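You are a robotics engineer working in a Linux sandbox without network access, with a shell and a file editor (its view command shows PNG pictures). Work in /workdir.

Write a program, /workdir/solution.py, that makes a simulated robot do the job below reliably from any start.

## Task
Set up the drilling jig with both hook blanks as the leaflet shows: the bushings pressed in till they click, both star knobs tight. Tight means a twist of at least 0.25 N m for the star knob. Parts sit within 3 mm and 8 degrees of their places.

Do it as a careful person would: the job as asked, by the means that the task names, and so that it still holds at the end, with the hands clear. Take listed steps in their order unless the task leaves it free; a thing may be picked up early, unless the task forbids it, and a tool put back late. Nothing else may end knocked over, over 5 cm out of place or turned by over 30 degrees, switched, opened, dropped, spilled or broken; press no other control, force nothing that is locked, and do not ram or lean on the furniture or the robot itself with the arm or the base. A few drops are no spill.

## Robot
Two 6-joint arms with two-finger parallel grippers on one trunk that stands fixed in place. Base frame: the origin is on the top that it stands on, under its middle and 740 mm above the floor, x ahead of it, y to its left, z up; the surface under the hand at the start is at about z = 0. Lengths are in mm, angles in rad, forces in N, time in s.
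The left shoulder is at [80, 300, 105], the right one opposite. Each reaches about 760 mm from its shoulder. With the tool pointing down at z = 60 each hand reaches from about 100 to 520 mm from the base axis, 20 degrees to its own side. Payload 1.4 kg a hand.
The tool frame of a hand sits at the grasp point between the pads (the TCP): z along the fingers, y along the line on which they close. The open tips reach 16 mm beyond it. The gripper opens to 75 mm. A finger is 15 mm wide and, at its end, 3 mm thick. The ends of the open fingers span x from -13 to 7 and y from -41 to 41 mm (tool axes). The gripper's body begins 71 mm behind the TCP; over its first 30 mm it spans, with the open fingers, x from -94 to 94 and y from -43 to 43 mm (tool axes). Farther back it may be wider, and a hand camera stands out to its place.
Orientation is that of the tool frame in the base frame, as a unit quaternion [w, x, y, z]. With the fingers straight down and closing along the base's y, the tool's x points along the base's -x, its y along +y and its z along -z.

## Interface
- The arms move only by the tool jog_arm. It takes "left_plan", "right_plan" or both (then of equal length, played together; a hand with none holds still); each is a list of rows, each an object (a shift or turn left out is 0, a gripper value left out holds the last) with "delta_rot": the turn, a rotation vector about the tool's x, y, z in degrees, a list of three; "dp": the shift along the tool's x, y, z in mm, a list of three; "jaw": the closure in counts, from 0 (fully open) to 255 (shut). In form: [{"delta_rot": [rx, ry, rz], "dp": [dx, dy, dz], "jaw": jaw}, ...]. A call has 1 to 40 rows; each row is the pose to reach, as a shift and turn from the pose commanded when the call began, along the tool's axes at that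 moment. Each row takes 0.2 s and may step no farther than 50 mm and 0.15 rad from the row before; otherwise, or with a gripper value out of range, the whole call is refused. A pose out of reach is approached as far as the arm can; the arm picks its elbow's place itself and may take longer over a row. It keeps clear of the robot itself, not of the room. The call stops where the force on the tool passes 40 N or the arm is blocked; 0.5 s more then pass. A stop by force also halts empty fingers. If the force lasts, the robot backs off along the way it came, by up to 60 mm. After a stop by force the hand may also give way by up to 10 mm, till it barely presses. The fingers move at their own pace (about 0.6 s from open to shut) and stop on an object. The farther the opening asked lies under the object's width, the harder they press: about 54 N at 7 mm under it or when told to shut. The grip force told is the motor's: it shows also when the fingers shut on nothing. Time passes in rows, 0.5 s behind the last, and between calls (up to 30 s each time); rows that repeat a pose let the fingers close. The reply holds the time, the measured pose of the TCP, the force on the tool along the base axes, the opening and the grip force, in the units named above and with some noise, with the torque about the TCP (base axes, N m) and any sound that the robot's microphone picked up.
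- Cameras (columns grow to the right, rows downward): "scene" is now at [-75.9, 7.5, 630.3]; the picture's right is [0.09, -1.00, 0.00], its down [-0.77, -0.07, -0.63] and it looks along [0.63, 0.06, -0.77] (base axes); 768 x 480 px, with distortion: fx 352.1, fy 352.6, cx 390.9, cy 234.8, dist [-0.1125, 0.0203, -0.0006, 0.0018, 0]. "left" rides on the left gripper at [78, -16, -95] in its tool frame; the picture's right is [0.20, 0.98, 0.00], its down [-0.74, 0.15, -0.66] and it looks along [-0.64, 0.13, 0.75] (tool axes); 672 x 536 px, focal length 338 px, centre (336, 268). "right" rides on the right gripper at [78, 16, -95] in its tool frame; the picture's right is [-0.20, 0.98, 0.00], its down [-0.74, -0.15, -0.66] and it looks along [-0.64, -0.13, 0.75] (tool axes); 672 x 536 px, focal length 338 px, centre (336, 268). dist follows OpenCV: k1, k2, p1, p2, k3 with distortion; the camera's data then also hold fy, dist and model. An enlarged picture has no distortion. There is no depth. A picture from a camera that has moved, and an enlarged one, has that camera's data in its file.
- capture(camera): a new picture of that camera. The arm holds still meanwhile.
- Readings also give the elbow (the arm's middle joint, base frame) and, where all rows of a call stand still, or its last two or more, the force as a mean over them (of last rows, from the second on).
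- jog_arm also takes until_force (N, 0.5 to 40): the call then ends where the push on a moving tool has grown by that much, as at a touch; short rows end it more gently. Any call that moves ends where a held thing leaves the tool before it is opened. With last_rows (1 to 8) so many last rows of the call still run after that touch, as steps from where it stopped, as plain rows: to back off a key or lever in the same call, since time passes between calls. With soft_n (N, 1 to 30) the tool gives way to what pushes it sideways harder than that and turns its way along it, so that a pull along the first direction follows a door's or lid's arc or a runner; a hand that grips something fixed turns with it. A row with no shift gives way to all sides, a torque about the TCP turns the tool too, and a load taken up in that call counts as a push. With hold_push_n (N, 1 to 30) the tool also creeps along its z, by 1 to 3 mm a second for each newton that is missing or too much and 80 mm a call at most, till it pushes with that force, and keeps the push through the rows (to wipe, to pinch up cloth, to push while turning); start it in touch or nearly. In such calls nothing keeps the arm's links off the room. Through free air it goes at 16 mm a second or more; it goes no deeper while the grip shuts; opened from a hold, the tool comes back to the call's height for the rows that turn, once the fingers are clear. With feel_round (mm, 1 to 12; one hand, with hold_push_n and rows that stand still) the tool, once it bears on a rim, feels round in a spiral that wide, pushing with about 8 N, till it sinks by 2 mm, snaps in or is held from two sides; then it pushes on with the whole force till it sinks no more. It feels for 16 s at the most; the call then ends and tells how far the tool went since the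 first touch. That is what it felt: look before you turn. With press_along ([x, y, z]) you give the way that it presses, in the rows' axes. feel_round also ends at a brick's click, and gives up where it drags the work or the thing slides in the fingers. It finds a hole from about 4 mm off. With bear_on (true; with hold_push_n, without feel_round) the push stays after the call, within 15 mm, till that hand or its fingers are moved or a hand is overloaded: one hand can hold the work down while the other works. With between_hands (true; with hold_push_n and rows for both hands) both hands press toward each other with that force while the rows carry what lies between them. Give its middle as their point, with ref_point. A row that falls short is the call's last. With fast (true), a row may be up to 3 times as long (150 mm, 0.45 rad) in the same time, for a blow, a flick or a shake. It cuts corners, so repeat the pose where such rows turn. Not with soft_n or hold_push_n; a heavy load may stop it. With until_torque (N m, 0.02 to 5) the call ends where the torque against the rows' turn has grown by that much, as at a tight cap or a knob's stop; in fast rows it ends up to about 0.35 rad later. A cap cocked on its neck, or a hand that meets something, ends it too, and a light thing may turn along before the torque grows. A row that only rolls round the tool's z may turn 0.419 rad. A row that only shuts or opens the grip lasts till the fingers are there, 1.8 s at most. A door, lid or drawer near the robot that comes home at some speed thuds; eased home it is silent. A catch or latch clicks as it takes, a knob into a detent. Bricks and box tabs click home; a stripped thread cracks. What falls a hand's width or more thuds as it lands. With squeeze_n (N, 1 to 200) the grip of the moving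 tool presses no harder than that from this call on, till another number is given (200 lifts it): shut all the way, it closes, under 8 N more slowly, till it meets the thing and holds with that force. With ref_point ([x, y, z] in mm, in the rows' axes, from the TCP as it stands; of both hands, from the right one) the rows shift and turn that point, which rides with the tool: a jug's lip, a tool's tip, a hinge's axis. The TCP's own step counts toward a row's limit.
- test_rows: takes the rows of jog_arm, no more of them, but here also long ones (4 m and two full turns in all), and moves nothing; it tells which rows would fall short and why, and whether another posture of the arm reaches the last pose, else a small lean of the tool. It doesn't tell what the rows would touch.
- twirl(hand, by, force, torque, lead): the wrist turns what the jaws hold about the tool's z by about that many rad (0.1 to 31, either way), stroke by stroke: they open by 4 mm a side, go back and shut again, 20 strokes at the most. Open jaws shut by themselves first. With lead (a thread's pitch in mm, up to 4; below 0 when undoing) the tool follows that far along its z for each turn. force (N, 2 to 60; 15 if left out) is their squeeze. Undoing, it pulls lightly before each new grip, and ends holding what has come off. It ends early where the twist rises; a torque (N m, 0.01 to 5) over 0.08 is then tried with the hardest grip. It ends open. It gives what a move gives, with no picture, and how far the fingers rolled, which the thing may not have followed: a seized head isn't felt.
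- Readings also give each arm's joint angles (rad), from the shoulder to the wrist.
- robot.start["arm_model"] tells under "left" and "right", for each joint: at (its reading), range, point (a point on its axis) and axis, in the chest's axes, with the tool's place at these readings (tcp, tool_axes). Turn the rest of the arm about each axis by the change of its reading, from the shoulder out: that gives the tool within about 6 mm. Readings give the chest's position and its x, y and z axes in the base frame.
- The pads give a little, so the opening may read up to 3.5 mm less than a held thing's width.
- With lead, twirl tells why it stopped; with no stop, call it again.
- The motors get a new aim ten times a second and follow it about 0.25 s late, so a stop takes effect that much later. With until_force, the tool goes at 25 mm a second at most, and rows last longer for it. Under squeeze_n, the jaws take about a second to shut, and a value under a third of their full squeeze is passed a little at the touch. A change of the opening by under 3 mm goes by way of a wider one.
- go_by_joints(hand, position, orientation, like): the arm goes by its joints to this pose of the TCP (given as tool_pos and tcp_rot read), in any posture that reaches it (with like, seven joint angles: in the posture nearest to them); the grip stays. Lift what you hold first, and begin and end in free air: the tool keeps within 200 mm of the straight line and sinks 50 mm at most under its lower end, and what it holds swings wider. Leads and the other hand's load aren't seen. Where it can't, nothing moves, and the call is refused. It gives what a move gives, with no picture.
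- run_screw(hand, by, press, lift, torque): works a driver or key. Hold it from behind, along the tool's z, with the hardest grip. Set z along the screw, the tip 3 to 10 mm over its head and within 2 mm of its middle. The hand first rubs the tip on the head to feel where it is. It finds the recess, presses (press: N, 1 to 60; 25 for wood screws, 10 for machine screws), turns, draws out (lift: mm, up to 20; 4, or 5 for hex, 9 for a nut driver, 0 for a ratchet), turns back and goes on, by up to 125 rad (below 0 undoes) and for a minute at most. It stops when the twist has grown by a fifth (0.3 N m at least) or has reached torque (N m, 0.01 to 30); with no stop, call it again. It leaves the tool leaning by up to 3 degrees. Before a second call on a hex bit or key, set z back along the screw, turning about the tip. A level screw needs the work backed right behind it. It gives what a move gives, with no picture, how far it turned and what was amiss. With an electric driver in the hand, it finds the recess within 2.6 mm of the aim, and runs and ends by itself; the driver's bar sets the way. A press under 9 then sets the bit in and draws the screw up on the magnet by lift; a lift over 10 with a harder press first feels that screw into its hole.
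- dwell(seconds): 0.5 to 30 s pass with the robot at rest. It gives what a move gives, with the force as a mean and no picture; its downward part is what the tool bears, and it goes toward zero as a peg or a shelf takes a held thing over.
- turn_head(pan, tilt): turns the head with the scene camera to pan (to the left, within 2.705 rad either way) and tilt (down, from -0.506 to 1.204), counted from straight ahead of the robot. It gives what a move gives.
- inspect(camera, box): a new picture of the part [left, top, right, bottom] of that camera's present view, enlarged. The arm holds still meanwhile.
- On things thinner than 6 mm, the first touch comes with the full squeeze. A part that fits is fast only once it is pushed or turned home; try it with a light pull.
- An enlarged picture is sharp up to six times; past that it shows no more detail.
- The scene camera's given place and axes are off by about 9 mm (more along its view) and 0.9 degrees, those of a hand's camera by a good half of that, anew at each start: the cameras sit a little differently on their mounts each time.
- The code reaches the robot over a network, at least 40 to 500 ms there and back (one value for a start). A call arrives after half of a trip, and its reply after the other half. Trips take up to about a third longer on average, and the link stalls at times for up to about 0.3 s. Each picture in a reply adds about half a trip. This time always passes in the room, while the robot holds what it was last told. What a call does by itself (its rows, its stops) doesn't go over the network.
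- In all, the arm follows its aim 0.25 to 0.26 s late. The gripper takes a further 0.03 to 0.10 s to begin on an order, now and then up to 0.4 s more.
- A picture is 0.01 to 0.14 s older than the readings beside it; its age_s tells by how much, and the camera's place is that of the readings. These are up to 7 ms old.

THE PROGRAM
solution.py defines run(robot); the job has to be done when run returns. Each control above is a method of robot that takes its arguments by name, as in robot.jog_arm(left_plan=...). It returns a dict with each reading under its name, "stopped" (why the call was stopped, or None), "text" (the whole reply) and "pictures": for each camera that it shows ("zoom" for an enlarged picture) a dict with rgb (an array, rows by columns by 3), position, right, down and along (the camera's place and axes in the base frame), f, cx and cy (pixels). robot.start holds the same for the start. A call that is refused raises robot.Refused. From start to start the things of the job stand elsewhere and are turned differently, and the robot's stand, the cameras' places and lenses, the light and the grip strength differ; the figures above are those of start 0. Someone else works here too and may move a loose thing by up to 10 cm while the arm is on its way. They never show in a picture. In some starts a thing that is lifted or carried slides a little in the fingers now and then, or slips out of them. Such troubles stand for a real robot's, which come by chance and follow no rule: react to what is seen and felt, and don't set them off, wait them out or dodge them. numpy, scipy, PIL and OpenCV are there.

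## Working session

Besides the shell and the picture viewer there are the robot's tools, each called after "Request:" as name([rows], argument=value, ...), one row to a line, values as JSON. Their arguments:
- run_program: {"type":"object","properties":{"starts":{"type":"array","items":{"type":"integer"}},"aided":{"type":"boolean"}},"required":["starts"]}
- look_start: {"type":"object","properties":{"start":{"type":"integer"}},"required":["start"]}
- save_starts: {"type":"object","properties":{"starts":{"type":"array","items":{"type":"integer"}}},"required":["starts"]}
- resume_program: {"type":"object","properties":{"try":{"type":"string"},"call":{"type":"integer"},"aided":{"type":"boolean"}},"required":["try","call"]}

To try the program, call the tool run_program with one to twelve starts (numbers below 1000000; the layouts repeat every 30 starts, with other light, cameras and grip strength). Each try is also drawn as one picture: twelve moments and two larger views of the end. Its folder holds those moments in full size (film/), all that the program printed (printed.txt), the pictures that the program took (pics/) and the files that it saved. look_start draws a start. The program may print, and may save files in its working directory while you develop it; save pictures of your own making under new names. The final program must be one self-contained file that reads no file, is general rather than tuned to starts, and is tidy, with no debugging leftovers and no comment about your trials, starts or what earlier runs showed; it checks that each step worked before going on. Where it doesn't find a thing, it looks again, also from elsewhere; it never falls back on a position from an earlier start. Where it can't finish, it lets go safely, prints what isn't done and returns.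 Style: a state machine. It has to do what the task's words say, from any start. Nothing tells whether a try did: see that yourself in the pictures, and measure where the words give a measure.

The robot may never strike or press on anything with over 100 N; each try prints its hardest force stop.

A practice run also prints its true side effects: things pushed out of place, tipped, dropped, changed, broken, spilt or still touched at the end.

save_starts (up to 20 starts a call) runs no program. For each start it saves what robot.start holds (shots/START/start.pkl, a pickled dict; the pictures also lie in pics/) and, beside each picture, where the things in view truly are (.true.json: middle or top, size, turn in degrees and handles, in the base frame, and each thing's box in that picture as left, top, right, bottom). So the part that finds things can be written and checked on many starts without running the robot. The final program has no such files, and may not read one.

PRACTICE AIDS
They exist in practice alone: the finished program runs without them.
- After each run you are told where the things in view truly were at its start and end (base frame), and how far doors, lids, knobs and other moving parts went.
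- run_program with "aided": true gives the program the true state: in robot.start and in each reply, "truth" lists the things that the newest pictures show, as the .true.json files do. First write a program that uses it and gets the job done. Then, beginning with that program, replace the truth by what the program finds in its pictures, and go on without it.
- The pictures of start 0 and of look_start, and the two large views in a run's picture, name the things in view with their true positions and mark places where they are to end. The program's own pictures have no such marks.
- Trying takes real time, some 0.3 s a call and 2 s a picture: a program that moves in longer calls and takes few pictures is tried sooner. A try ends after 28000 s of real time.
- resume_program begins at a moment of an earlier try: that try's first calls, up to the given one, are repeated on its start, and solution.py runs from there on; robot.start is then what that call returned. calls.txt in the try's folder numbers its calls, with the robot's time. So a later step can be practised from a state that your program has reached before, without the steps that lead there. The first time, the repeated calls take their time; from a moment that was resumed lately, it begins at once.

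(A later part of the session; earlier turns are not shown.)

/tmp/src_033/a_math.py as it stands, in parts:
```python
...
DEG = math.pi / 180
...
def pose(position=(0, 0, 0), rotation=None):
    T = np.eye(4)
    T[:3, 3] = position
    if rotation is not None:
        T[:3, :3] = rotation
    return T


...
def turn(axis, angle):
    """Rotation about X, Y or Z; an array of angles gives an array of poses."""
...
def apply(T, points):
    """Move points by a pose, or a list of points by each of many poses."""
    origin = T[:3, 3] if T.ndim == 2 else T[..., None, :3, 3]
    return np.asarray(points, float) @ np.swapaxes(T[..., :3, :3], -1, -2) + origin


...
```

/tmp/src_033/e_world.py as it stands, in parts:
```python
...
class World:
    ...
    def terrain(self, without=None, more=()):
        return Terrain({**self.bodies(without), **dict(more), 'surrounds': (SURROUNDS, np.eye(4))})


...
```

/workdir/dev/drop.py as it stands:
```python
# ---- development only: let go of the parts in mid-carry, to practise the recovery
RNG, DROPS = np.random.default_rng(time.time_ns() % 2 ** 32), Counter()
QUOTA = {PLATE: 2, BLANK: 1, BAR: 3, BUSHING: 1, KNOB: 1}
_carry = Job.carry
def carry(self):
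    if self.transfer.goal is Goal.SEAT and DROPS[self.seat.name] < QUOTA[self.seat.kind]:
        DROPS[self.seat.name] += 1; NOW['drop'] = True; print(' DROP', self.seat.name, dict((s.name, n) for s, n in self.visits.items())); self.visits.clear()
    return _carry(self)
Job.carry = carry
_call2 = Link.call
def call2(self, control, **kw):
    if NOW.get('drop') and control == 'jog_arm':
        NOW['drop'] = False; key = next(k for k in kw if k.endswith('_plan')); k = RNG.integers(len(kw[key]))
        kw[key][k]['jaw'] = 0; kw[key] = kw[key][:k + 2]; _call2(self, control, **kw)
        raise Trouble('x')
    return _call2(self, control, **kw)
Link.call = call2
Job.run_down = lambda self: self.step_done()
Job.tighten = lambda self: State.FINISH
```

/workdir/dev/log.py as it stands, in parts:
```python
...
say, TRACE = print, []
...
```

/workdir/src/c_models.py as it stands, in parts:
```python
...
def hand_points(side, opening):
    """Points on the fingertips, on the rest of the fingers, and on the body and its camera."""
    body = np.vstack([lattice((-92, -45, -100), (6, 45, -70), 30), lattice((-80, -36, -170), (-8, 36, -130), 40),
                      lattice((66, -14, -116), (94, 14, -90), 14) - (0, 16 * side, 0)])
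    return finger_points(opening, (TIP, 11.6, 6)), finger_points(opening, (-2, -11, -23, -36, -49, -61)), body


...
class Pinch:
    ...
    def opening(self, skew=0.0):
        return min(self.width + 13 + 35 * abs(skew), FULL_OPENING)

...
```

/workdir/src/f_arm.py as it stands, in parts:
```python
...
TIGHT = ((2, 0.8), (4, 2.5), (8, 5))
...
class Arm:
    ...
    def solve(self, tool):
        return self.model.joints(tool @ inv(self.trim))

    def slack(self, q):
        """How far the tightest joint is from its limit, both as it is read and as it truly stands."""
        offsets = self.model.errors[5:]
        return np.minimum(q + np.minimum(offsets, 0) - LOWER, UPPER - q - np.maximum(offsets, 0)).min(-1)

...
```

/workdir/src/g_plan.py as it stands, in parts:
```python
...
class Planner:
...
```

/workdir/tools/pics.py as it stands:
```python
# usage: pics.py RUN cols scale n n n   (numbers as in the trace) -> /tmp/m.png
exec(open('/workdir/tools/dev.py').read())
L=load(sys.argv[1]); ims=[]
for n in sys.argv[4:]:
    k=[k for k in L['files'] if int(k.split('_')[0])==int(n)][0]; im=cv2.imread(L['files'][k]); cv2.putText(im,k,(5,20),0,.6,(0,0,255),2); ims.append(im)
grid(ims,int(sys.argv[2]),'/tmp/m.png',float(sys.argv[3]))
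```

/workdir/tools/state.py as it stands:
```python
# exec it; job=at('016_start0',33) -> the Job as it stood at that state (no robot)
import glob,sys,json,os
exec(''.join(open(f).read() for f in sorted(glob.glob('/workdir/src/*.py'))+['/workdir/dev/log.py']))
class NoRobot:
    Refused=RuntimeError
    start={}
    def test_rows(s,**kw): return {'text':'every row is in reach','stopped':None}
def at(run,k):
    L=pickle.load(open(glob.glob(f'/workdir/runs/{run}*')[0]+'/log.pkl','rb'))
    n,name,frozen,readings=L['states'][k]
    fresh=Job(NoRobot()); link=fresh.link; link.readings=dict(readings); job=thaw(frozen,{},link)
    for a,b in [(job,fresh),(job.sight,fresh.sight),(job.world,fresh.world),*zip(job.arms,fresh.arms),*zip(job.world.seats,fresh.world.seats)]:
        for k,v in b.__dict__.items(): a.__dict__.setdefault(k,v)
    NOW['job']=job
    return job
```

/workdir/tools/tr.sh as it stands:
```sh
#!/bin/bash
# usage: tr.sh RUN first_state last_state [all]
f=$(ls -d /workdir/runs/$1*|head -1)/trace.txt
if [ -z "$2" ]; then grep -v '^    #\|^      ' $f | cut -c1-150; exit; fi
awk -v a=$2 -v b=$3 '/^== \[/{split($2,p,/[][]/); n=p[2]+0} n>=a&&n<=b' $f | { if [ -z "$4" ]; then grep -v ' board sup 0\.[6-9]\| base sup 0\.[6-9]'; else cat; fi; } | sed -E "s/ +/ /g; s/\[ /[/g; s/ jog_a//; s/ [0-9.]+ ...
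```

Request:
run_program(starts=[90,91,92,93,96,101,103,107,108,109,115,116])

```text
start 90: the program ran to its end; ended at 829 s after 414 calls; force stops 0; side effects: none; picture: runs/035_start90/film.png
truly, at the start (base frame, mm): red nest plate middle [308.0, 248.0, 23.0], turned 0.0 degrees; guide bar middle [308.0, -132.0, 24.0], turned 0.0 degrees; hook blank middle [148.0, 134.0, 16.0], turned -14.0 degrees; hook blank middle [379.0, 426.0, 10.0], turned -16.0 degrees; drill bushing middle [318.0, -278.0, 20.0], turned 8.0 degrees; star knob middle [158.0, -303.0, 13.0], turned 145.0 degrees; drill bushing middle [415.0, 9.0, 20.0], turned -135.0 degrees; star knob middle [426.0, -50.0, 24.0], turned -115.0 degrees; jig base middle [323.0, 48.0, 41.0], turned -90.0 degrees; jig build board middle [308.0, 48.0, 11.0], turned -90.0 degrees; drilling jig leaflet middle [577.0, 6.0, 133.0], turned -88.0 degrees
truly, at the end (base frame, mm): red nest plate middle [326.0, 49.0, 33.0], turned -90.0 degrees; guide bar middle [318.0, 49.0, 53.0], turned 91.0 degrees; hook blank middle [326.0, 6.0, 39.0], turned -90.0 degrees; hook blank middle [326.0, 92.0, 39.0], turned -90.0 degrees; drill bushing middle [318.0, -278.0, 20.0], turned 8.0 degrees; star knob middle [158.0, -303.0, 13.0], turned 145.0 degrees; drill bushing middle [292.0, 68.0, 43.0], turned 99.0 degrees; star knob middle [459.0, -61.0, 16.0], turned -100.0 degrees
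carry: x / hand_over: the hands cannot meet to turn the nest plate over / carry: x / carry: x / carry: x / carry: x / carry: x / carry: x / carry: x / Not done: the left bushing is not in place; the right bushing is not in place; the left knob is not in place;

start 91: the program ran to its end; ended at 1500 s after 626 calls; force stops 0; side effects: none; picture: runs/035_start91/film.png
truly, at the start (base frame, mm): red nest plate middle [358.0, 248.0, 23.0], turned 0.0 degrees; guide bar middle [358.0, -132.0, 24.0], turned 0.0 degrees; hook blank middle [404.0, 429.0, 10.0], turned 66.0 degrees; hook blank middle [444.0, 322.0, 21.0], turned 16.0 degrees; drill bushing middle [215.0, -322.0, 9.0], turned -46.0 degrees; star knob middle [195.0, -126.0, 13.0], turned -27.0 degrees; drill bushing middle [475.0, -324.0, 9.0], turned 14.0 degrees; star knob middle [210.0, -49.0, 16.0], turned -69.0 degrees; jig base middle [373.0, 48.0, 41.0], turned -90.0 degrees; jig build board middle [358.0, 48.0, 11.0], turned -90.0 degrees; drilling jig leaflet middle [623.0, 36.0, 133.0], turned -90.0 degrees
truly, at the end (base frame, mm): red nest plate middle [376.0, 47.0, 33.0], turned -90.0 degrees; guide bar middle [368.0, 47.0, 53.0], turned -90.0 degrees; hook blank middle [376.0, 5.0, 39.0], turned -90.0 degrees; hook blank middle [376.0, 90.0, 38.0], turned -90.0 degrees; drill bushing middle [368.0, 4.0, 58.0], turned 126.0 degrees; star knob middle [368.0, -51.0, 78.0], turned 101.0 degrees; drill bushing middle [368.0, 90.0, 58.0], turned -89.0 degrees; star knob middle [367.0, 145.0, 78.0], turned 0.0 degrees
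carry: x / carry: x / carry: x / approach: the hook blank is not where it was seen / carry: x / carry: x / carry: x / carry: x / carry: x / carry: x / carry: x / grasp: the star knob is not seen in the fingers / carry: x / Not done: the left knob is not tight; the right knob is not tight.

start 92: the program ran to its end; ended at 1412 s after 575 calls; force stops 0; side effects: none; picture: runs/035_start92/film.png
truly, at the start (base frame, mm): red nest plate middle [258.0, 98.0, 23.0], turned 0.0 degrees; guide bar middle [258.0, -282.0, 24.0], turned 0.0 degrees; hook blank middle [217.0, 269.0, 10.0], turned -8.0 degrees; hook blank middle [380.0, -13.0, 21.0], turned -125.0 degrees; drill bushing middle [367.0, -133.0, 20.0], turned 62.0 degrees; star knob middle [215.0, -476.0, 19.0], turned 3.0 degrees; drill bushing middle [164.0, -232.0, 20.0], turned 177.0 degrees; star knob middle [322.0, -465.0, 13.0], turned 59.0 degrees; drilling jig leaflet middle [528.0, -102.0, 133.0], turned -90.0 degrees; jig base middle [273.0, -102.0, 41.0], turned -90.0 degrees; jig build board middle [258.0, -102.0, 11.0], turned -90.0 degrees
truly, at the end (base frame, mm): red nest plate middle [276.0, -103.0, 33.0], turned -90.0 degrees; guide bar middle [267.0, -103.0, 53.0], turned -90.0 degrees; hook blank middle [276.0, -61.0, 38.0], turned -90.0 degrees; hook blank middle [275.0, -147.0, 39.0], turned -90.0 degrees; drill bushing middle [267.0, -60.0, 58.0], turned -154.0 degrees; star knob middle [268.0, -201.0, 78.0], turned 109.0 degrees; drill bushing middle [267.0, -146.0, 58.0], turned 86.0 degrees; star knob middle [268.0, -5.0, 78.0], turned -62.0 degrees
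carry: x / carry: x / carry: x / carry: x / carry: x / carry: x / carry: x / carry: x / carry: x / carry: x / carry: the left arm was stopped: stopped in row 22 (left hand): the held thing left the tool; the commanded po / carry: the right arm was stopped: stopped in row 9 (right hand): the held thing left the tool; the commanded p / carry: x / Not done: the left knob is not tight; the right knob is not tight.

start 93: the program ran to its end; ended at 1380 s after 557 calls; force stops 0; side effects: none; picture: runs/035_start93/film.png
truly, at the start (base frame, mm): red nest plate middle [308.0, 198.0, 23.0], turned 0.0 degrees; guide bar middle [308.0, -182.0, 24.0], turned 0.0 degrees; hook blank middle [156.0, 192.0, 15.0], turned -87.0 degrees; hook blank middle [337.0, 305.0, 21.0], turned -77.0 degrees; drill bushing middle [143.0, -244.0, 9.0], turned -121.0 degrees; star knob middle [247.0, -253.0, 24.0], turned 150.0 degrees; drill bushing middle [424.0, 46.0, 20.0], turned -10.0 degrees; star knob middle [328.0, -335.0, 24.0], turned -132.0 degrees; drilling jig leaflet middle [572.0, -119.0, 133.0], turned -89.0 degrees; jig base middle [323.0, -2.0, 41.0], turned -90.0 degrees; jig build board middle [308.0, -2.0, 11.0], turned -90.0 degrees
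truly, at the end (base frame, mm): red nest plate middle [326.0, -1.0, 33.0], turned -90.0 degrees; guide bar middle [318.0, -1.0, 53.0], turned 90.0 degrees; hook blank middle [326.0, 42.0, 38.0], turned -90.0 degrees; hook blank middle [326.0, -43.0, 39.0], turned -90.0 degrees; drill bushing middle [318.0, -44.0, 58.0], turned 64.0 degrees; star knob middle [318.0, -99.0, 78.0], turned -1.0 degrees; drill bushing middle [318.0, 42.0, 58.0], turned -16.0 degrees; star knob middle [317.0, 97.0, 78.0], turned -132.0 degrees
carry: x / grasp: the left arm was stopped: stopped in row 3 (left hand): the held thing left the tool; the commanded pos / carry: x / carry: x / carry: x / carry: x / carry: x / carry: x / carry: the right arm was stopped: stopped in row 7 (right hand): the held thing left the tool; the commanded p / carry: x / carry: x / carry: x / carry: x / Not done: the left knob is not tight; the right knob is not tight.

start 96: the program ran to its end; ended at 1409 s after 566 calls; force stops 0; side effects: none; picture: runs/035_start96/film.png
truly, at the start (base frame, mm): red nest plate middle [308.0, 148.0, 23.0], turned 0.0 degrees; guide bar middle [308.0, -232.0, 24.0], turned 0.0 degrees; hook blank middle [463.0, 280.0, 10.0], turned -84.0 degrees; hook blank middle [387.0, 298.0, 18.0], turned 114.0 degrees; drill bushing middle [158.0, -225.0, 9.0], turned -7.0 degrees; drill bushing middle [449.0, -187.0, 9.0], turned -20.0 degrees; star knob middle [302.0, -438.0, 13.0], turned -56.0 degrees; jig base middle [323.0, -52.0, 41.0], turned -90.0 degrees; jig build board middle [308.0, -52.0, 11.0], turned -90.0 degrees; drilling jig leaflet middle [578.0, -52.0, 133.0], turned -90.0 degrees
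truly, at the end (base frame, mm): red nest plate middle [326.0, -53.0, 33.0], turned -90.0 degrees; guide bar middle [318.0, -53.0, 53.0], turned 89.0 degrees; hook blank middle [327.0, -9.0, 38.0], turned -91.0 degrees; hook blank middle [325.0, -96.0, 39.0], turned -90.0 degrees; drill bushing middle [319.0, -10.0, 58.0], turned -104.0 degrees; star knob middle [318.0, -150.0, 78.0], turned -160.0 degrees; drill bushing middle [318.0, -96.0, 58.0], turned 4.0 degrees; star knob middle [319.0, 46.0, 78.0], turned -91.0 degrees
carry: x / carry: x / carry: x / carry: x / carry: x / carry: x / carry: x / carry: x / carry: x / carry: x / carry: the right arm was stopped: stopped in row 9 (right hand): the held thing left the tool; the commanded p / carry: x / Not done: the left knob is not tight; the right knob is not tight.

start 101: the program ran to its end; ended at 747 s after 297 calls; force stops 0; side effects: none; picture: runs/035_start101/film.png
truly, at the start (base frame, mm): red nest plate middle [308.0, 98.0, 23.0], turned 0.0 degrees; guide bar middle [308.0, -282.0, 24.0], turned 0.0 degrees; hook blank middle [378.0, 277.0, 10.0], turned -72.0 degrees; hook blank middle [178.0, 1.0, 21.0], turned 135.0 degrees; star knob middle [393.0, -385.0, 24.0], turned 76.0 degrees; drill bushing middle [429.0, -125.0, 20.0], turned -133.0 degrees; star knob middle [336.0, -482.0, 13.0], turned -88.0 degrees; jig base middle [323.0, -102.0, 41.0], turned -90.0 degrees; jig build board middle [308.0, -102.0, 11.0], turned -90.0 degrees; drilling jig leaflet middle [561.0, -101.0, 133.0], turned -92.0 degrees
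truly, at the end (base frame, mm): red nest plate middle [326.0, -103.0, 33.0], turned -90.0 degrees; guide bar middle [248.0, -102.0, 21.0], turned 89.0 degrees; hook blank middle [326.0, -60.0, 39.0], turned -90.0 degrees; hook blank middle [326.0, -146.0, 39.0], turned -89.0 degrees; drill bushing middle [246.0, -431.0, 20.0], turned -52.0 degrees; star knob middle [393.0, -385.0, 24.0], turned 76.0 degrees; drill bushing middle [452.0, -159.0, 9.0], turned -88.0 degrees; star knob middle [336.0, -482.0, 13.0], turned -88.0 degrees
carry: x / carry: x / carry: x / carry: x / carry: x / hand_over: the right arm was stopped: stopped in row 1 (right hand): the held thing left the tool; the command / carry: x / carry: x / grasp: the fingers shut to 0.0 mm on the guide bar / Not done: the guide bar is not in place; the left bushing is not in place; the right bushing is not in place;

start 103: the program ran to its end; ended at 1080 s after 528 calls; force stops 0; side effects: none; picture: runs/035_start103/film.png
truly, at the start (base frame, mm): red nest plate middle [308.0, 198.0, 23.0], turned 0.0 degrees; guide bar middle [308.0, -182.0, 24.0], turned 0.0 degrees; hook blank middle [154.0, 240.0, 10.0], turned -104.0 degrees; hook blank middle [414.0, 354.0, 16.0], turned -34.0 degrees; drill bushing middle [469.0, -329.0, 9.0], turned -45.0 degrees; star knob middle [188.0, -329.0, 24.0], turned 137.0 degrees; drill bushing middle [429.0, 41.0, 20.0], turned 100.0 degrees; star knob middle [212.0, -48.0, 24.0], turned -55.0 degrees; drilling jig leaflet middle [568.0, -67.0, 133.0], turned -94.0 degrees; jig base middle [323.0, -2.0, 41.0], turned -90.0 degrees; jig build board middle [308.0, -2.0, 11.0], turned -90.0 degrees
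truly, at the end (base frame, mm): red nest plate middle [326.0, -1.0, 33.0], turned -90.0 degrees; guide bar middle [318.0, -2.0, 53.0], turned -90.0 degrees; hook blank middle [325.0, 41.0, 38.0], turned -90.0 degrees; hook blank middle [325.0, -44.0, 39.0], turned -90.0 degrees; drill bushing middle [318.0, 41.0, 58.0], turned 89.0 degrees; star knob middle [318.0, -100.0, 78.0], turned 145.0 degrees; drill bushing middle [318.0, -45.0, 58.0], turned 97.0 degrees; star knob middle [318.0, 96.0, 78.0], turned -138.0 degrees
carry: x / carry: x / carry: x / carry: x / carry: x / carry: x / carry: x / carry: x / carry: x / carry: x / carry: x / Not done: the left knob is not tight; the right knob is not tight.

start 107: the program ran to its end; ended at 240 s after 67 calls; force stops 0; side effects: none; picture: runs/035_start107/film.png
truly, at the start (base frame, mm): red nest plate middle [358.0, 248.0, 23.0], turned 0.0 degrees; guide bar middle [358.0, -132.0, 24.0], turned 0.0 degrees; hook blank middle [473.0, 428.0, 10.0], turned -45.0 degrees; hook blank middle [262.0, 407.0, 16.0], turned -169.0 degrees; drill bushing middle [209.0, -173.0, 9.0], turned -56.0 degrees; star knob middle [204.0, -282.0, 13.0], turned -81.0 degrees; drill bushing middle [211.0, -116.0, 9.0], turned -7.0 degrees; star knob middle [275.0, -337.0, 13.0], turned -133.0 degrees; jig base middle [373.0, 48.0, 41.0], turned -90.0 degrees; jig build board middle [358.0, 48.0, 11.0], turned -90.0 degrees; drilling jig leaflet middle [620.0, 3.0, 133.0], turned -92.0 degrees
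truly, at the end (base frame, mm): red nest plate middle [494.0, 70.0, 13.0], turned -93.0 degrees; guide bar middle [358.0, -132.0, 24.0], turned 0.0 degrees; hook blank middle [473.0, 428.0, 10.0], turned -45.0 degrees; hook blank middle [262.0, 407.0, 16.0], turned -169.0 degrees; drill bushing middle [209.0, -173.0, 9.0], turned -56.0 degrees; star knob middle [204.0, -282.0, 13.0], turned -81.0 degrees; drill bushing middle [211.0, -116.0, 9.0], turned -7.0 degrees; star knob middle [275.0, -337.0, 13.0], turned -133.0 degrees
carry: x / Not done: the nest plate is not in place; the left blank is not in place; the right blank is not in place; the

start 108: the program ran to its end; ended at 1090 s after 531 calls; force stops 0; side effects: none; picture: runs/035_start108/film.png
truly, at the start (base frame, mm): red nest plate middle [258.0, 148.0, 23.0], turned 0.0 degrees; guide bar middle [258.0, -232.0, 24.0], turned 0.0 degrees; hook blank middle [374.0, 301.0, 18.0], turned -101.0 degrees; hook blank middle [294.0, 273.0, 21.0], turned -139.0 degrees; drill bushing middle [332.0, -402.0, 10.0], turned 10.0 degrees; star knob middle [160.0, -315.0, 24.0], turned -130.0 degrees; drill bushing middle [367.0, -424.0, 9.0], turned -99.0 degrees; star knob middle [271.0, -372.0, 24.0], turned -136.0 degrees; drilling jig leaflet middle [513.0, 30.0, 133.0], turned -89.0 degrees; jig base middle [273.0, -52.0, 41.0], turned -90.0 degrees; jig build board middle [258.0, -52.0, 11.0], turned -90.0 degrees
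truly, at the end (base frame, mm): red nest plate middle [275.0, -52.0, 33.0], turned -89.0 degrees; guide bar middle [268.0, -53.0, 53.0], turned 91.0 degrees; hook blank middle [275.0, -9.0, 38.0], turned -89.0 degrees; hook blank middle [276.0, -96.0, 39.0], turned -89.0 degrees; drill bushing middle [268.0, -10.0, 58.0], turned -107.0 degrees; star knob middle [267.0, 46.0, 78.0], turned 40.0 degrees; drill bushing middle [269.0, -96.0, 58.0], turned 17.0 degrees; star knob middle [269.0, -150.0, 78.0], turned 54.0 degrees
carry: x / carry: x / carry: x / carry: x / carry: x / carry: x / approach: the guide bar is not where it was seen / approach: the guide bar is not where it was seen / carry: x / carry: x / carry: x / carry: x / carry: x / grasp: the star knob is not seen in the fingers / Not done: the left knob is not tight; the right knob is not tight.

start 109: the program ran to its end; ended at 465 s after 149 calls; force stops 0; side effects: none; picture: runs/035_start109/film.png
truly, at the start (base frame, mm): red nest plate middle [358.0, 348.0, 23.0], turned 0.0 degrees; guide bar middle [358.0, -32.0, 24.0], turned 0.0 degrees; hook blank middle [187.0, 361.0, 10.0], turned 62.0 degrees; hook blank middle [418.0, 526.0, 10.0], turned 32.0 degrees; drill bushing middle [351.0, -224.0, 9.0], turned 72.0 degrees; star knob middle [405.0, -241.0, 13.0], turned 119.0 degrees; drill bushing middle [256.0, -101.0, 20.0], turned 168.0 degrees; star knob middle [501.0, -116.0, 13.0], turned -46.0 degrees; jig base middle [373.0, 148.0, 41.0], turned -90.0 degrees; jig build board middle [358.0, 148.0, 11.0], turned -90.0 degrees; drilling jig leaflet middle [608.0, 150.0, 133.0], turned -89.0 degrees
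truly, at the end (base frame, mm): red nest plate middle [376.0, 148.0, 33.0], turned -90.0 degrees; guide bar middle [358.0, -32.0, 24.0], turned 0.0 degrees; hook blank middle [386.0, 189.0, 47.0], turned -91.0 degrees; hook blank middle [421.0, 359.0, 26.0], turned -15.0 degrees; drill bushing middle [351.0, -224.0, 9.0], turned 72.0 degrees; star knob middle [405.0, -241.0, 13.0], turned 119.0 degrees; drill bushing middle [256.0, -101.0, 20.0], turned 168.0 degrees; star knob middle [501.0, -116.0, 13.0], turned -46.0 degrees
carry: x / carry: x / carry: x / carry: the left arm was stopped: stopped in row 1 (left hand): the held thing left the tool; the commanded pos / Not done: the left blank is not in place; the right blank is not in place; the guide bar is not in place; the

start 115: the program ran to its end; ended at 943 s after 480 calls; force stops 0; side effects: none; picture: runs/035_start115/film.png
truly, at the start (base frame, mm): red nest plate middle [258.0, 148.0, 23.0], turned 0.0 degrees; guide bar middle [258.0, -232.0, 24.0], turned 0.0 degrees; hook blank middle [408.0, 257.0, 15.0], turned 87.0 degrees; hook blank middle [289.0, 244.0, 21.0], turned -132.0 degrees; drill bushing middle [97.0, -58.0, 9.0], turned -89.0 degrees; star knob middle [405.0, -365.0, 13.0], turned 99.0 degrees; drill bushing middle [188.0, -110.0, 20.0], turned -57.0 degrees; drilling jig leaflet middle [520.0, -96.0, 133.0], turned -89.0 degrees; jig base middle [273.0, -52.0, 41.0], turned -90.0 degrees; jig build board middle [258.0, -52.0, 11.0], turned -90.0 degrees
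truly, at the end (base frame, mm): red nest plate middle [275.0, -51.0, 33.0], turned -90.0 degrees; guide bar middle [267.0, -51.0, 53.0], turned 90.0 degrees; hook blank middle [274.0, -94.0, 39.0], turned -90.0 degrees; hook blank middle [275.0, -8.0, 38.0], turned -91.0 degrees; drill bushing middle [267.0, -8.0, 58.0], turned -158.0 degrees; star knob middle [268.0, 46.0, 78.0], turned -130.0 degrees; drill bushing middle [267.0, -94.0, 58.0], turned -59.0 degrees; star knob middle [267.0, -150.0, 78.0], turned -108.0 degrees
carry: x / carry: x / carry: x / carry: x / carry: x / carry: x / carry: x / carry: x / carry: x / carry: the left arm was stopped: stopped in row 16 (left hand): the held thing left the tool; the commanded po / carry: x / carry: x / Not done: the left knob is not tight; the right knob is not tight.

start 116: the program ran to its end; ended at 1310 s after 547 calls; force stops 0; side effects: none; picture: runs/035_start116/film.png
truly, at the start (base frame, mm): red nest plate middle [358.0, 48.0, 23.0], turned 0.0 degrees; guide bar middle [358.0, -332.0, 24.0], turned 0.0 degrees; hook blank middle [223.0, 195.0, 19.0], turned 91.0 degrees; hook blank middle [474.0, 176.0, 21.0], turned 153.0 degrees; drill bushing middle [212.0, -395.0, 9.0], turned 110.0 degrees; star knob middle [361.0, -461.0, 24.0], turned 62.0 degrees; drill bushing middle [281.0, -275.0, 20.0], turned -8.0 degrees; star knob middle [502.0, -474.0, 13.0], turned 60.0 degrees; jig build board middle [358.0, -152.0, 11.0], turned -90.0 degrees; jig base middle [373.0, -152.0, 41.0], turned -90.0 degrees; drilling jig leaflet middle [619.0, -91.0, 133.0], turned -92.0 degrees
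truly, at the end (base frame, mm): red nest plate middle [375.0, -152.0, 33.0], turned -90.0 degrees; guide bar middle [367.0, -153.0, 53.0], turned -90.0 degrees; hook blank middle [375.0, -195.0, 39.0], turned -89.0 degrees; hook blank middle [375.0, -110.0, 38.0], turned -90.0 degrees; drill bushing middle [367.0, -110.0, 58.0], turned 7.0 degrees; star knob middle [368.0, -55.0, 78.0], turned 36.0 degrees; drill bushing middle [367.0, -196.0, 58.0], turned 77.0 degrees; star knob middle [367.0, -251.0, 78.0], turned -71.0 degrees
carry: x / carry: x / carry: x / carry: x / carry: x / carry: x / carry: x / carry: x / carry: x / carry: x / carry: x / Not done: the left knob is not tight; the right knob is not tight.
```

```bash
cd /workdir
for s in 90 101 107 109; do echo "--- $s"; bash tools/tr.sh 035_start$s | grep "^==" | tail -14 | cut -c1-110 | head -6; grep "  find" runs/035_start$s/trace.txt | grep "|" | tail -3 | cut -c1-140; done
python - <<'E'
import glob,cv2,numpy as np
ims=[]
for s in (90,101,107,109):
    fs=[f for f in sorted(glob.glob(f'/workdir/runs/035_start{s}/pics/*.png')) if 'left' in f or 'right' in f]
    for f in fs[-2:]:
        im=cv2.resize(cv2.imread(f),(400,320)); cv2.putText(im,f'{s} '+f[-13:],(5,20),0,.6,(0,0,255),2); ims.append(im)
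cv2.imwrite('/tmp/m.png',np.vstack([np.hstack(ims[0::2]),np.hstack(ims[1::2])]))
E
```

```text
--- 90
== [119] call 387 t755 CHOOSE left bushing 
== [120] call 387 t755 EXAMINE left bushing 
== [121] call 390 t762 CHOOSE left bushing 
== [122] call 390 t762 EXAMINE left bushing 
== [123] call 394 t771 CHOOSE left bushing 
== [124] call 394 t771 EXAMINE left bushing 
      find160 408_zoom.png drill bushing brass 1.0s | 0.70 [-16.1  20.7  43.3] t68 y34
      find161 412_left.png drill bushing brass 0.5s | 0.70 [-16.1  19.3  43.4] t68 y-3
      find162 413_zoom.png drill bushing brass 0.9s | 0.87 [-16.3  19.2  43.2] t67 y-5
--- 101
== [90] call 273 t676 EXAMINE guide bar 
== [91] call 275 t684 CHOOSE guide bar 
== [92] call 275 t684 EXAMINE guide bar 
== [93] call 278 t699 CHOOSE guide bar 
== [94] call 278 t699 EXAMINE guide bar 
== [95] call 280 t711 CHOOSE guide bar 
      find173 298_zoom.png drill bushing brass 0.7s | 0.93 [ -61.5 -329.7   20.1] t0 y3 | 0.84 [138.1 -55.7  15.9] t94 y-129
      find175 297_zoom.png star knob black 4.3s | 0.85 [  85.5 -283.2   23.5] t0 y4 | 0.17 [-60.4 -89.7  41.8] t52 y0 | 0.16 [-60.7  48.8  4
      find176 298_zoom.png star knob black 4.1s | 0.86 [  85.4 -283.3   23.6] t0 y3 | 0.84 [  28.6 -380.4   12.5] t0 y57
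--- 107
== [24] call 53 t184 CHOOSE nest plate 
== [25] call 53 t184 EXAMINE nest plate 
== [26] call 55 t190 CHOOSE nest plate 
== [27] call 55 t190 EXAMINE nest plate 
== [28] call 57 t198 CHOOSE nest plate 
== [29] call 57 t198 EXAMINE nest plate 
      find42 062_right.png nest plate red 1.7s | 0.94 [137.3  22.1  13.3] t17 y-93
      find43 065_left.png nest plate red 1.8s | 0.89 [136.9  20.9  13.3] t17 y-93
      find44 067_left.png nest plate red 2.8s | 0.93 [137.   20.3  13.1] t16 y-93
--- 109
== [46] call 127 t375 CHOOSE left blank 
== [47] call 127 t375 EXAMINE left blank 
== [48] call 130 t388 CHOOSE left blank 
== [49] call 130 t388 EXAMINE left blank 
== [50] call 133 t400 CHOOSE left blank 
== [51] call 133 t400 EXAMINE left blank 
      find100 144_zoom.png hook blank blank 1.5s | 0.79 [ 63.6 211.8  26.3] t9 y-15 | 0.78 [ 63.6 211.8  26.2] t9 y-15
      find101 147_left.png hook blank blank 0.9s | 0.90 [ 64.1 211.8  26.1] t9 y-15 | 0.90 [ 64.1 211.8  26.1] t9 y-15
      find102 148_zoom.png hook blank blank 1.4s | 0.86 [ 64.1 211.8  25.8] t8 y-15 | 0.85 [ 64.1 211.8  25.8] t8 y-15
```

View /tmp/m.png

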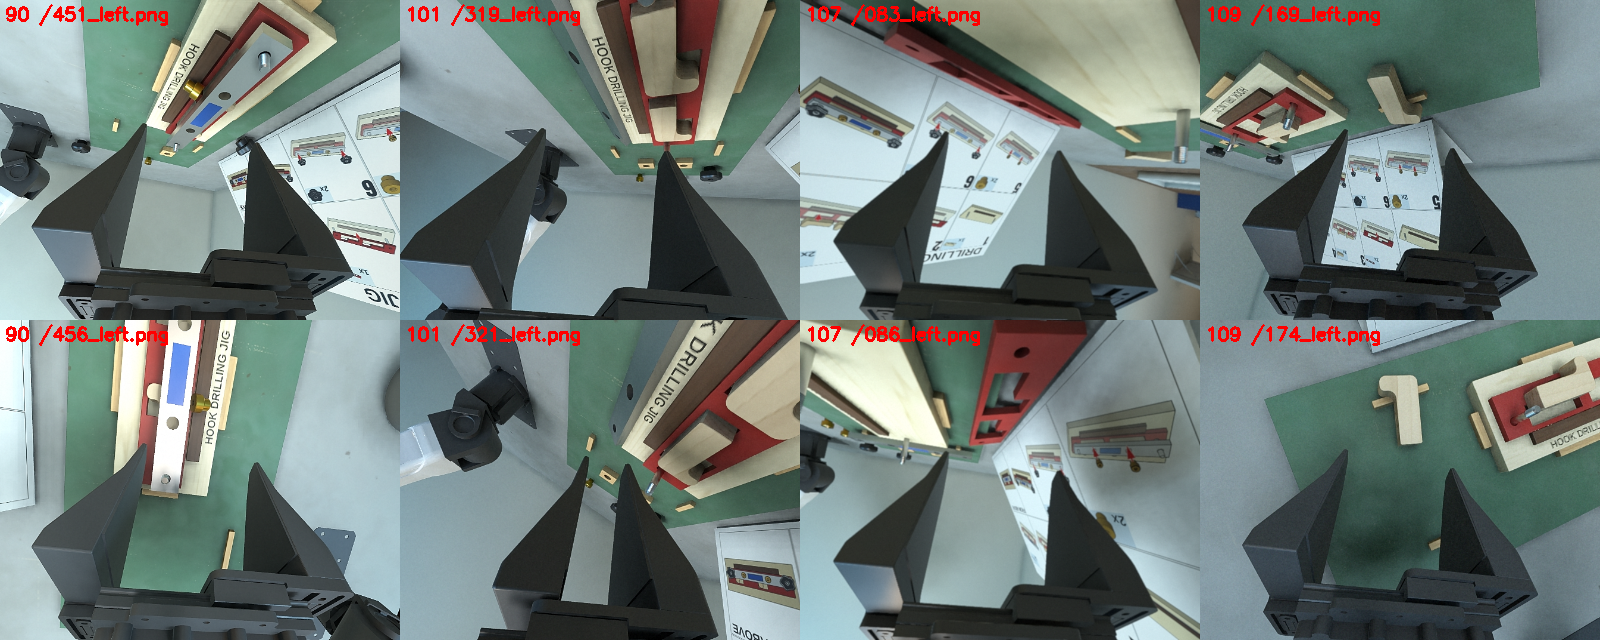

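```bash
cd /workdir; bash tools/tr.sh 035_start109 | grep "^==\|^[a-zA-Z]\|DROP" | sed -n '22,50p' | cut -c1-130; bash tools/tr.sh 035_start101 | grep "^==\|^[a-zA-Z]\|DROP" | sed -n '62,108p' | cut -c1-130
```

```text
== [17] call 55 t166 CARRY nest plate 
== [18] call 57 t171 INSERT nest plate 
== [19] call 68 t194 CHECK nest plate 
== [20] call 69 t194 CHOOSE nest plate 
== [21] call 69 t194 APPROACH left blank left lean 8 skew 0 pinch (-6, -8, 4.5) 1 SEAT
== [22] call 72 t200 GRASP left blank left lean 8 skew 0 pinch (-6, -8, 4.5) 1 SEAT
 DROP left blank {'CHOOSE': 1, 'APPROACH': 1, 'GRASP': 1, 'CARRY': 1}
== [23] call 79 t209 CARRY left blank 
carry: x
== [24] call 80 t213 RECOVER left blank 
== [25] call 81 t214 SURVEY left blank 
== [26] call 85 t219 CHOOSE left blank 
== [27] call 85 t219 APPROACH left blank left lean -15 skew 0 pinch (-6, -8, 4.5) 1 SEAT
== [28] call 90 t244 GRASP left blank left lean -15 skew 0 pinch (-6, -8, 4.5) 1 SEAT
== [29] call 96 t253 CARRY left blank 
carry: the left arm was stopped: stopped in row 1 (left hand): the held thing left the tool; the commanded pose is now the measure
== [30] call 98 t261 RECOVER left blank 
== [31] call 100 t264 SURVEY left blank 
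== [32] call 105 t269 CHOOSE left blank 
== [33] call 105 t269 EXAMINE left blank 
== [34] call 108 t300 CHOOSE left blank 
== [35] call 108 t300 EXAMINE left blank 
== [36] call 111 t311 CHOOSE left blank 
== [37] call 111 t311 EXAMINE left blank 
== [38] call 114 t324 CHOOSE left blank 
== [39] call 114 t324 EXAMINE left blank 
== [40] call 117 t336 CHOOSE left blank 
== [41] call 117 t336 EXAMINE left blank 
== [42] call 121 t352 CHOOSE left blank 
== [51] call 184 t419 SURVEY guide bar 
== [52] call 188 t424 CHOOSE guide bar 
== [53] call 188 t424 APPROACH guide bar right lean 4 skew 0 pinch (45, 0, 0) 1 HAND
== [54] call 190 t444 GRASP guide bar right lean 4 skew 0 pinch (45, 0, 0) 1 HAND
== [55] call 198 t456 HAND_OVER guide bar 
hand_over: the right arm was stopped: stopped in row 1 (right hand): the held thing left the tool; the commanded pose is now the m
== [56] call 199 t458 RECOVER guide bar 
== [57] call 200 t459 SURVEY guide bar 
== [58] call 204 t464 CHOOSE guide bar 
== [59] call 204 t464 APPROACH guide bar right lean 12 skew 0 pinch (-45, 0, 0) 1 HAND
== [60] call 206 t483 GRASP guide bar right lean 12 skew 0 pinch (-45, 0, 0) 1 HAND
== [61] call 214 t494 HAND_OVER guide bar 
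 DROP guide bar {'RECOVER': 2, 'SURVEY': 2, 'CHOOSE': 2, 'APPROACH': 2, 'GRASP': 2, 'HAND_OVER': 2, 'CARRY': 1}
== [62] call 226 t517 CARRY guide bar 
carry: x
== [63] call 227 t522 RECOVER guide bar 
== [64] call 228 t523 SURVEY guide bar 
== [65] call 232 t528 CHOOSE guide bar 
== [66] call 232 t528 APPROACH guide bar right lean 8 skew 0 pinch (0, 0, 0) 1 SEAT
== [67] call 234 t548 GRASP guide bar right lean 8 skew 0 pinch (0, 0, 0) 1 SEAT
 DROP guide bar {'RECOVER': 1, 'SURVEY': 1, 'CHOOSE': 1, 'APPROACH': 1, 'GRASP': 1, 'CARRY': 1}
== [68] call 242 t558 CARRY guide bar 
carry: x
== [69] call 243 t560 RECOVER guide bar 
== [70] call 245 t562 SURVEY guide bar 
== [71] call 249 t568 CHOOSE guide bar 
== [72] call 249 t568 EXAMINE guide bar 
== [73] call 251 t586 CHOOSE guide bar 
== [74] call 251 t586 EXAMINE guide bar 
== [75] call 253 t593 CHOOSE guide bar 
== [76] call 253 t593 EXAMINE guide bar 
== [77] call 256 t608 CHOOSE guide bar 
== [78] call 256 t608 EXAMINE guide bar 
== [79] call 259 t623 CHOOSE guide bar 
== [80] call 259 t623 EXAMINE guide bar 
== [81] call 261 t631 CHOOSE guide bar 
== [82] call 261 t631 EXAMINE guide bar 
== [83] call 264 t642 CHOOSE guide bar 
== [84] call 264 t642 EXAMINE guide bar 
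== [85] call 268 t657 CHOOSE guide bar 
== [86] call 268 t657 EXAMINE guide bar 
== [87] call 270 t666 CHOOSE guide bar 
== [88] call 270 t666 EXAMINE guide bar 
== [89] call 273 t676 CHOOSE guide bar 
== [90] call 273 t676 EXAMINE guide bar 
== [91] call 275 t684 CHOOSE guide bar 
== [92] call 275 t684 EXAMINE guide bar 
```

```bash
cd /workdir; cat > /tmp/d90.py <<'E'
exec(open('/workdir/tools/state.py').read().split("if __name__")[0])
job=at('035_start90',124); part=job.part; kind=part.kind
say(part.pose.round(2)); P=Planner(job.world,job.arms,part,job.seat); say('final',np.isfinite(P.onward).sum())
rows=[]
for skew in P.SKEWS:
    tools=(part.pose@kind.twins)[:,None]@(P.tools@turn(Z,skew))
    for g,grip in enumerate(kind.grips):
      if not np.isfinite(grip.cost): continue
      T=tools[:,g]; op=grip.pinch.opening(skew)
      for j in np.flatnonzero(-T[:,2,2]>0.6):
        room=[P.terrain.room(apply(T[j],p),*m) for p,m in zip(hand_points(-1,op),TIGHT)]
        sl=max(a.slack(a.solve(T[j])) for a in job.arms)
        rows.append((min(room),*room,sl,skew/DEG,grip.pinch.width,grip.pinch.axis,*T[j][:3,2]))
rows=np.array(rows); say(rows[np.argsort(-rows[:,0])][:12].round(2)); rows=rows[rows[:,4]>.07]; say(rows[np.argsort(-rows[:,0])][:8].round(2))
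E
OMP_NUM_THREADS=1 python /tmp/d90.py; python tools/pics.py 035_start90 2 0.6 408 413
```

```text
[[  0.37  -0.09   0.92 -16.76]
 [  0.05   1.     0.08  20.32]
 [ -0.93   0.02   0.37  42.63]
 [  0.     0.     0.     1.  ]]
final 28
[[  0.52   0.52   4.88  39.85   0.6    0.    18.     1.     0.71  -0.16  -0.69]
 [ -4.52  -4.52  -3.33  55.32   0.92  15.    18.     1.     0.66   0.31  -0.68]
 [ -4.87  -4.87   7.88  62.42   0.17 -30.    18.     1.     0.12  -0.46  -0.88]
 [ -5.04  -5.04   1.17  30.37   0.41  30.    18.     2.     0.37  -0.45  -0.81]
 [ -5.04  -5.04   1.17  30.37   0.41  30.    18.     2.     0.37  -0.45  -0.81]
 [ -5.04  -5.04   1.17  30.37   0.41  30.    18.     2.     0.37  -0.45  -0.81]
 [ -5.04  -5.04   1.17  30.37   0.41  30.    18.     2.     0.37  -0.45  -0.81]
 [ -5.04  -5.04   1.17  30.37   0.41  30.    18.     2.     0.37  -0.45  -0.81]
 [ -5.04  -5.04   1.17  30.37   0.41  30.    18.     2.     0.37  -0.45  -0.81]
 [ -5.04  -5.04   1.17  30.37   0.41  30.    18.     2.     0.37  -0.45  -0.81]
 [ -5.04  -5.04   1.17  30.37   0.41  30.    18.     2.     0.37  -0.45  -0.81]
 [ -5.04  -5.04   1.17  30.37   0.41  30.    18.     2.     0.37  -0.45  -0.81]]
[[  0.52   0.52   4.88  39.85   0.6    0.    18.     1.     0.71  -0.16  -0.69]
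 [ -4.52  -4.52  -3.33  55.32   0.92  15.    18.     1.     0.66   0.31  -0.68]
 [ -4.87  -4.87   7.88  62.42   0.17 -30.    18.     1.     0.12  -0.46  -0.88]
 [ -5.04  -5.04   1.17  30.37   0.41  30.    18.     2.     0.37  -0.45  -0.81]
 [ -5.04  -5.04   1.17  30.37   0.41  30.    18.     2.     0.37  -0.45  -0.81]
 [ -5.04  -5.04   1.17  30.37   0.41  30.    18.     2.     0.37  -0.45  -0.81]
 [ -5.04  -5.04   1.17  30.37   0.41  30.    18.     2.     0.37  -0.45  -0.81]
 [ -5.04  -5.04   1.17  30.37   0.41  30.    18.     2.     0.37  -0.45  -0.81]]
```

View /tmp/m.png

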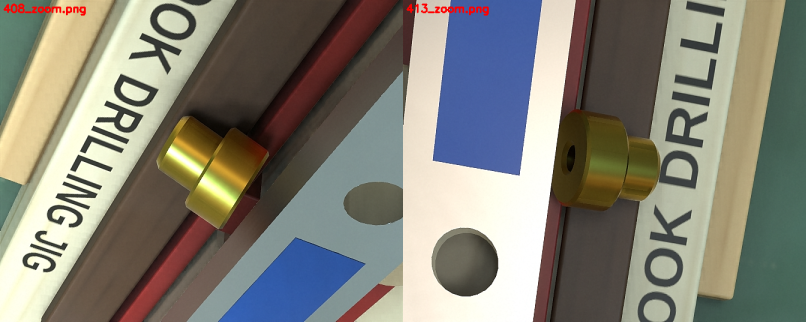

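```bash
cd /workdir; ls; wc -l src/*.py
```

```text
dev
exp
pics
runs
shots
solution.py
src
src_old
start0
tools
view
   109 src/a_math.py
   122 src/b_shape.py
   266 src/c_models.py
   270 src/d_vision.py
    77 src/e_world.py
   354 src/f_arm.py
   207 src/g_plan.py
   178 src/h_find.py
   190 src/i_sight.py
   501 src/j_job.py
  2274 total
```

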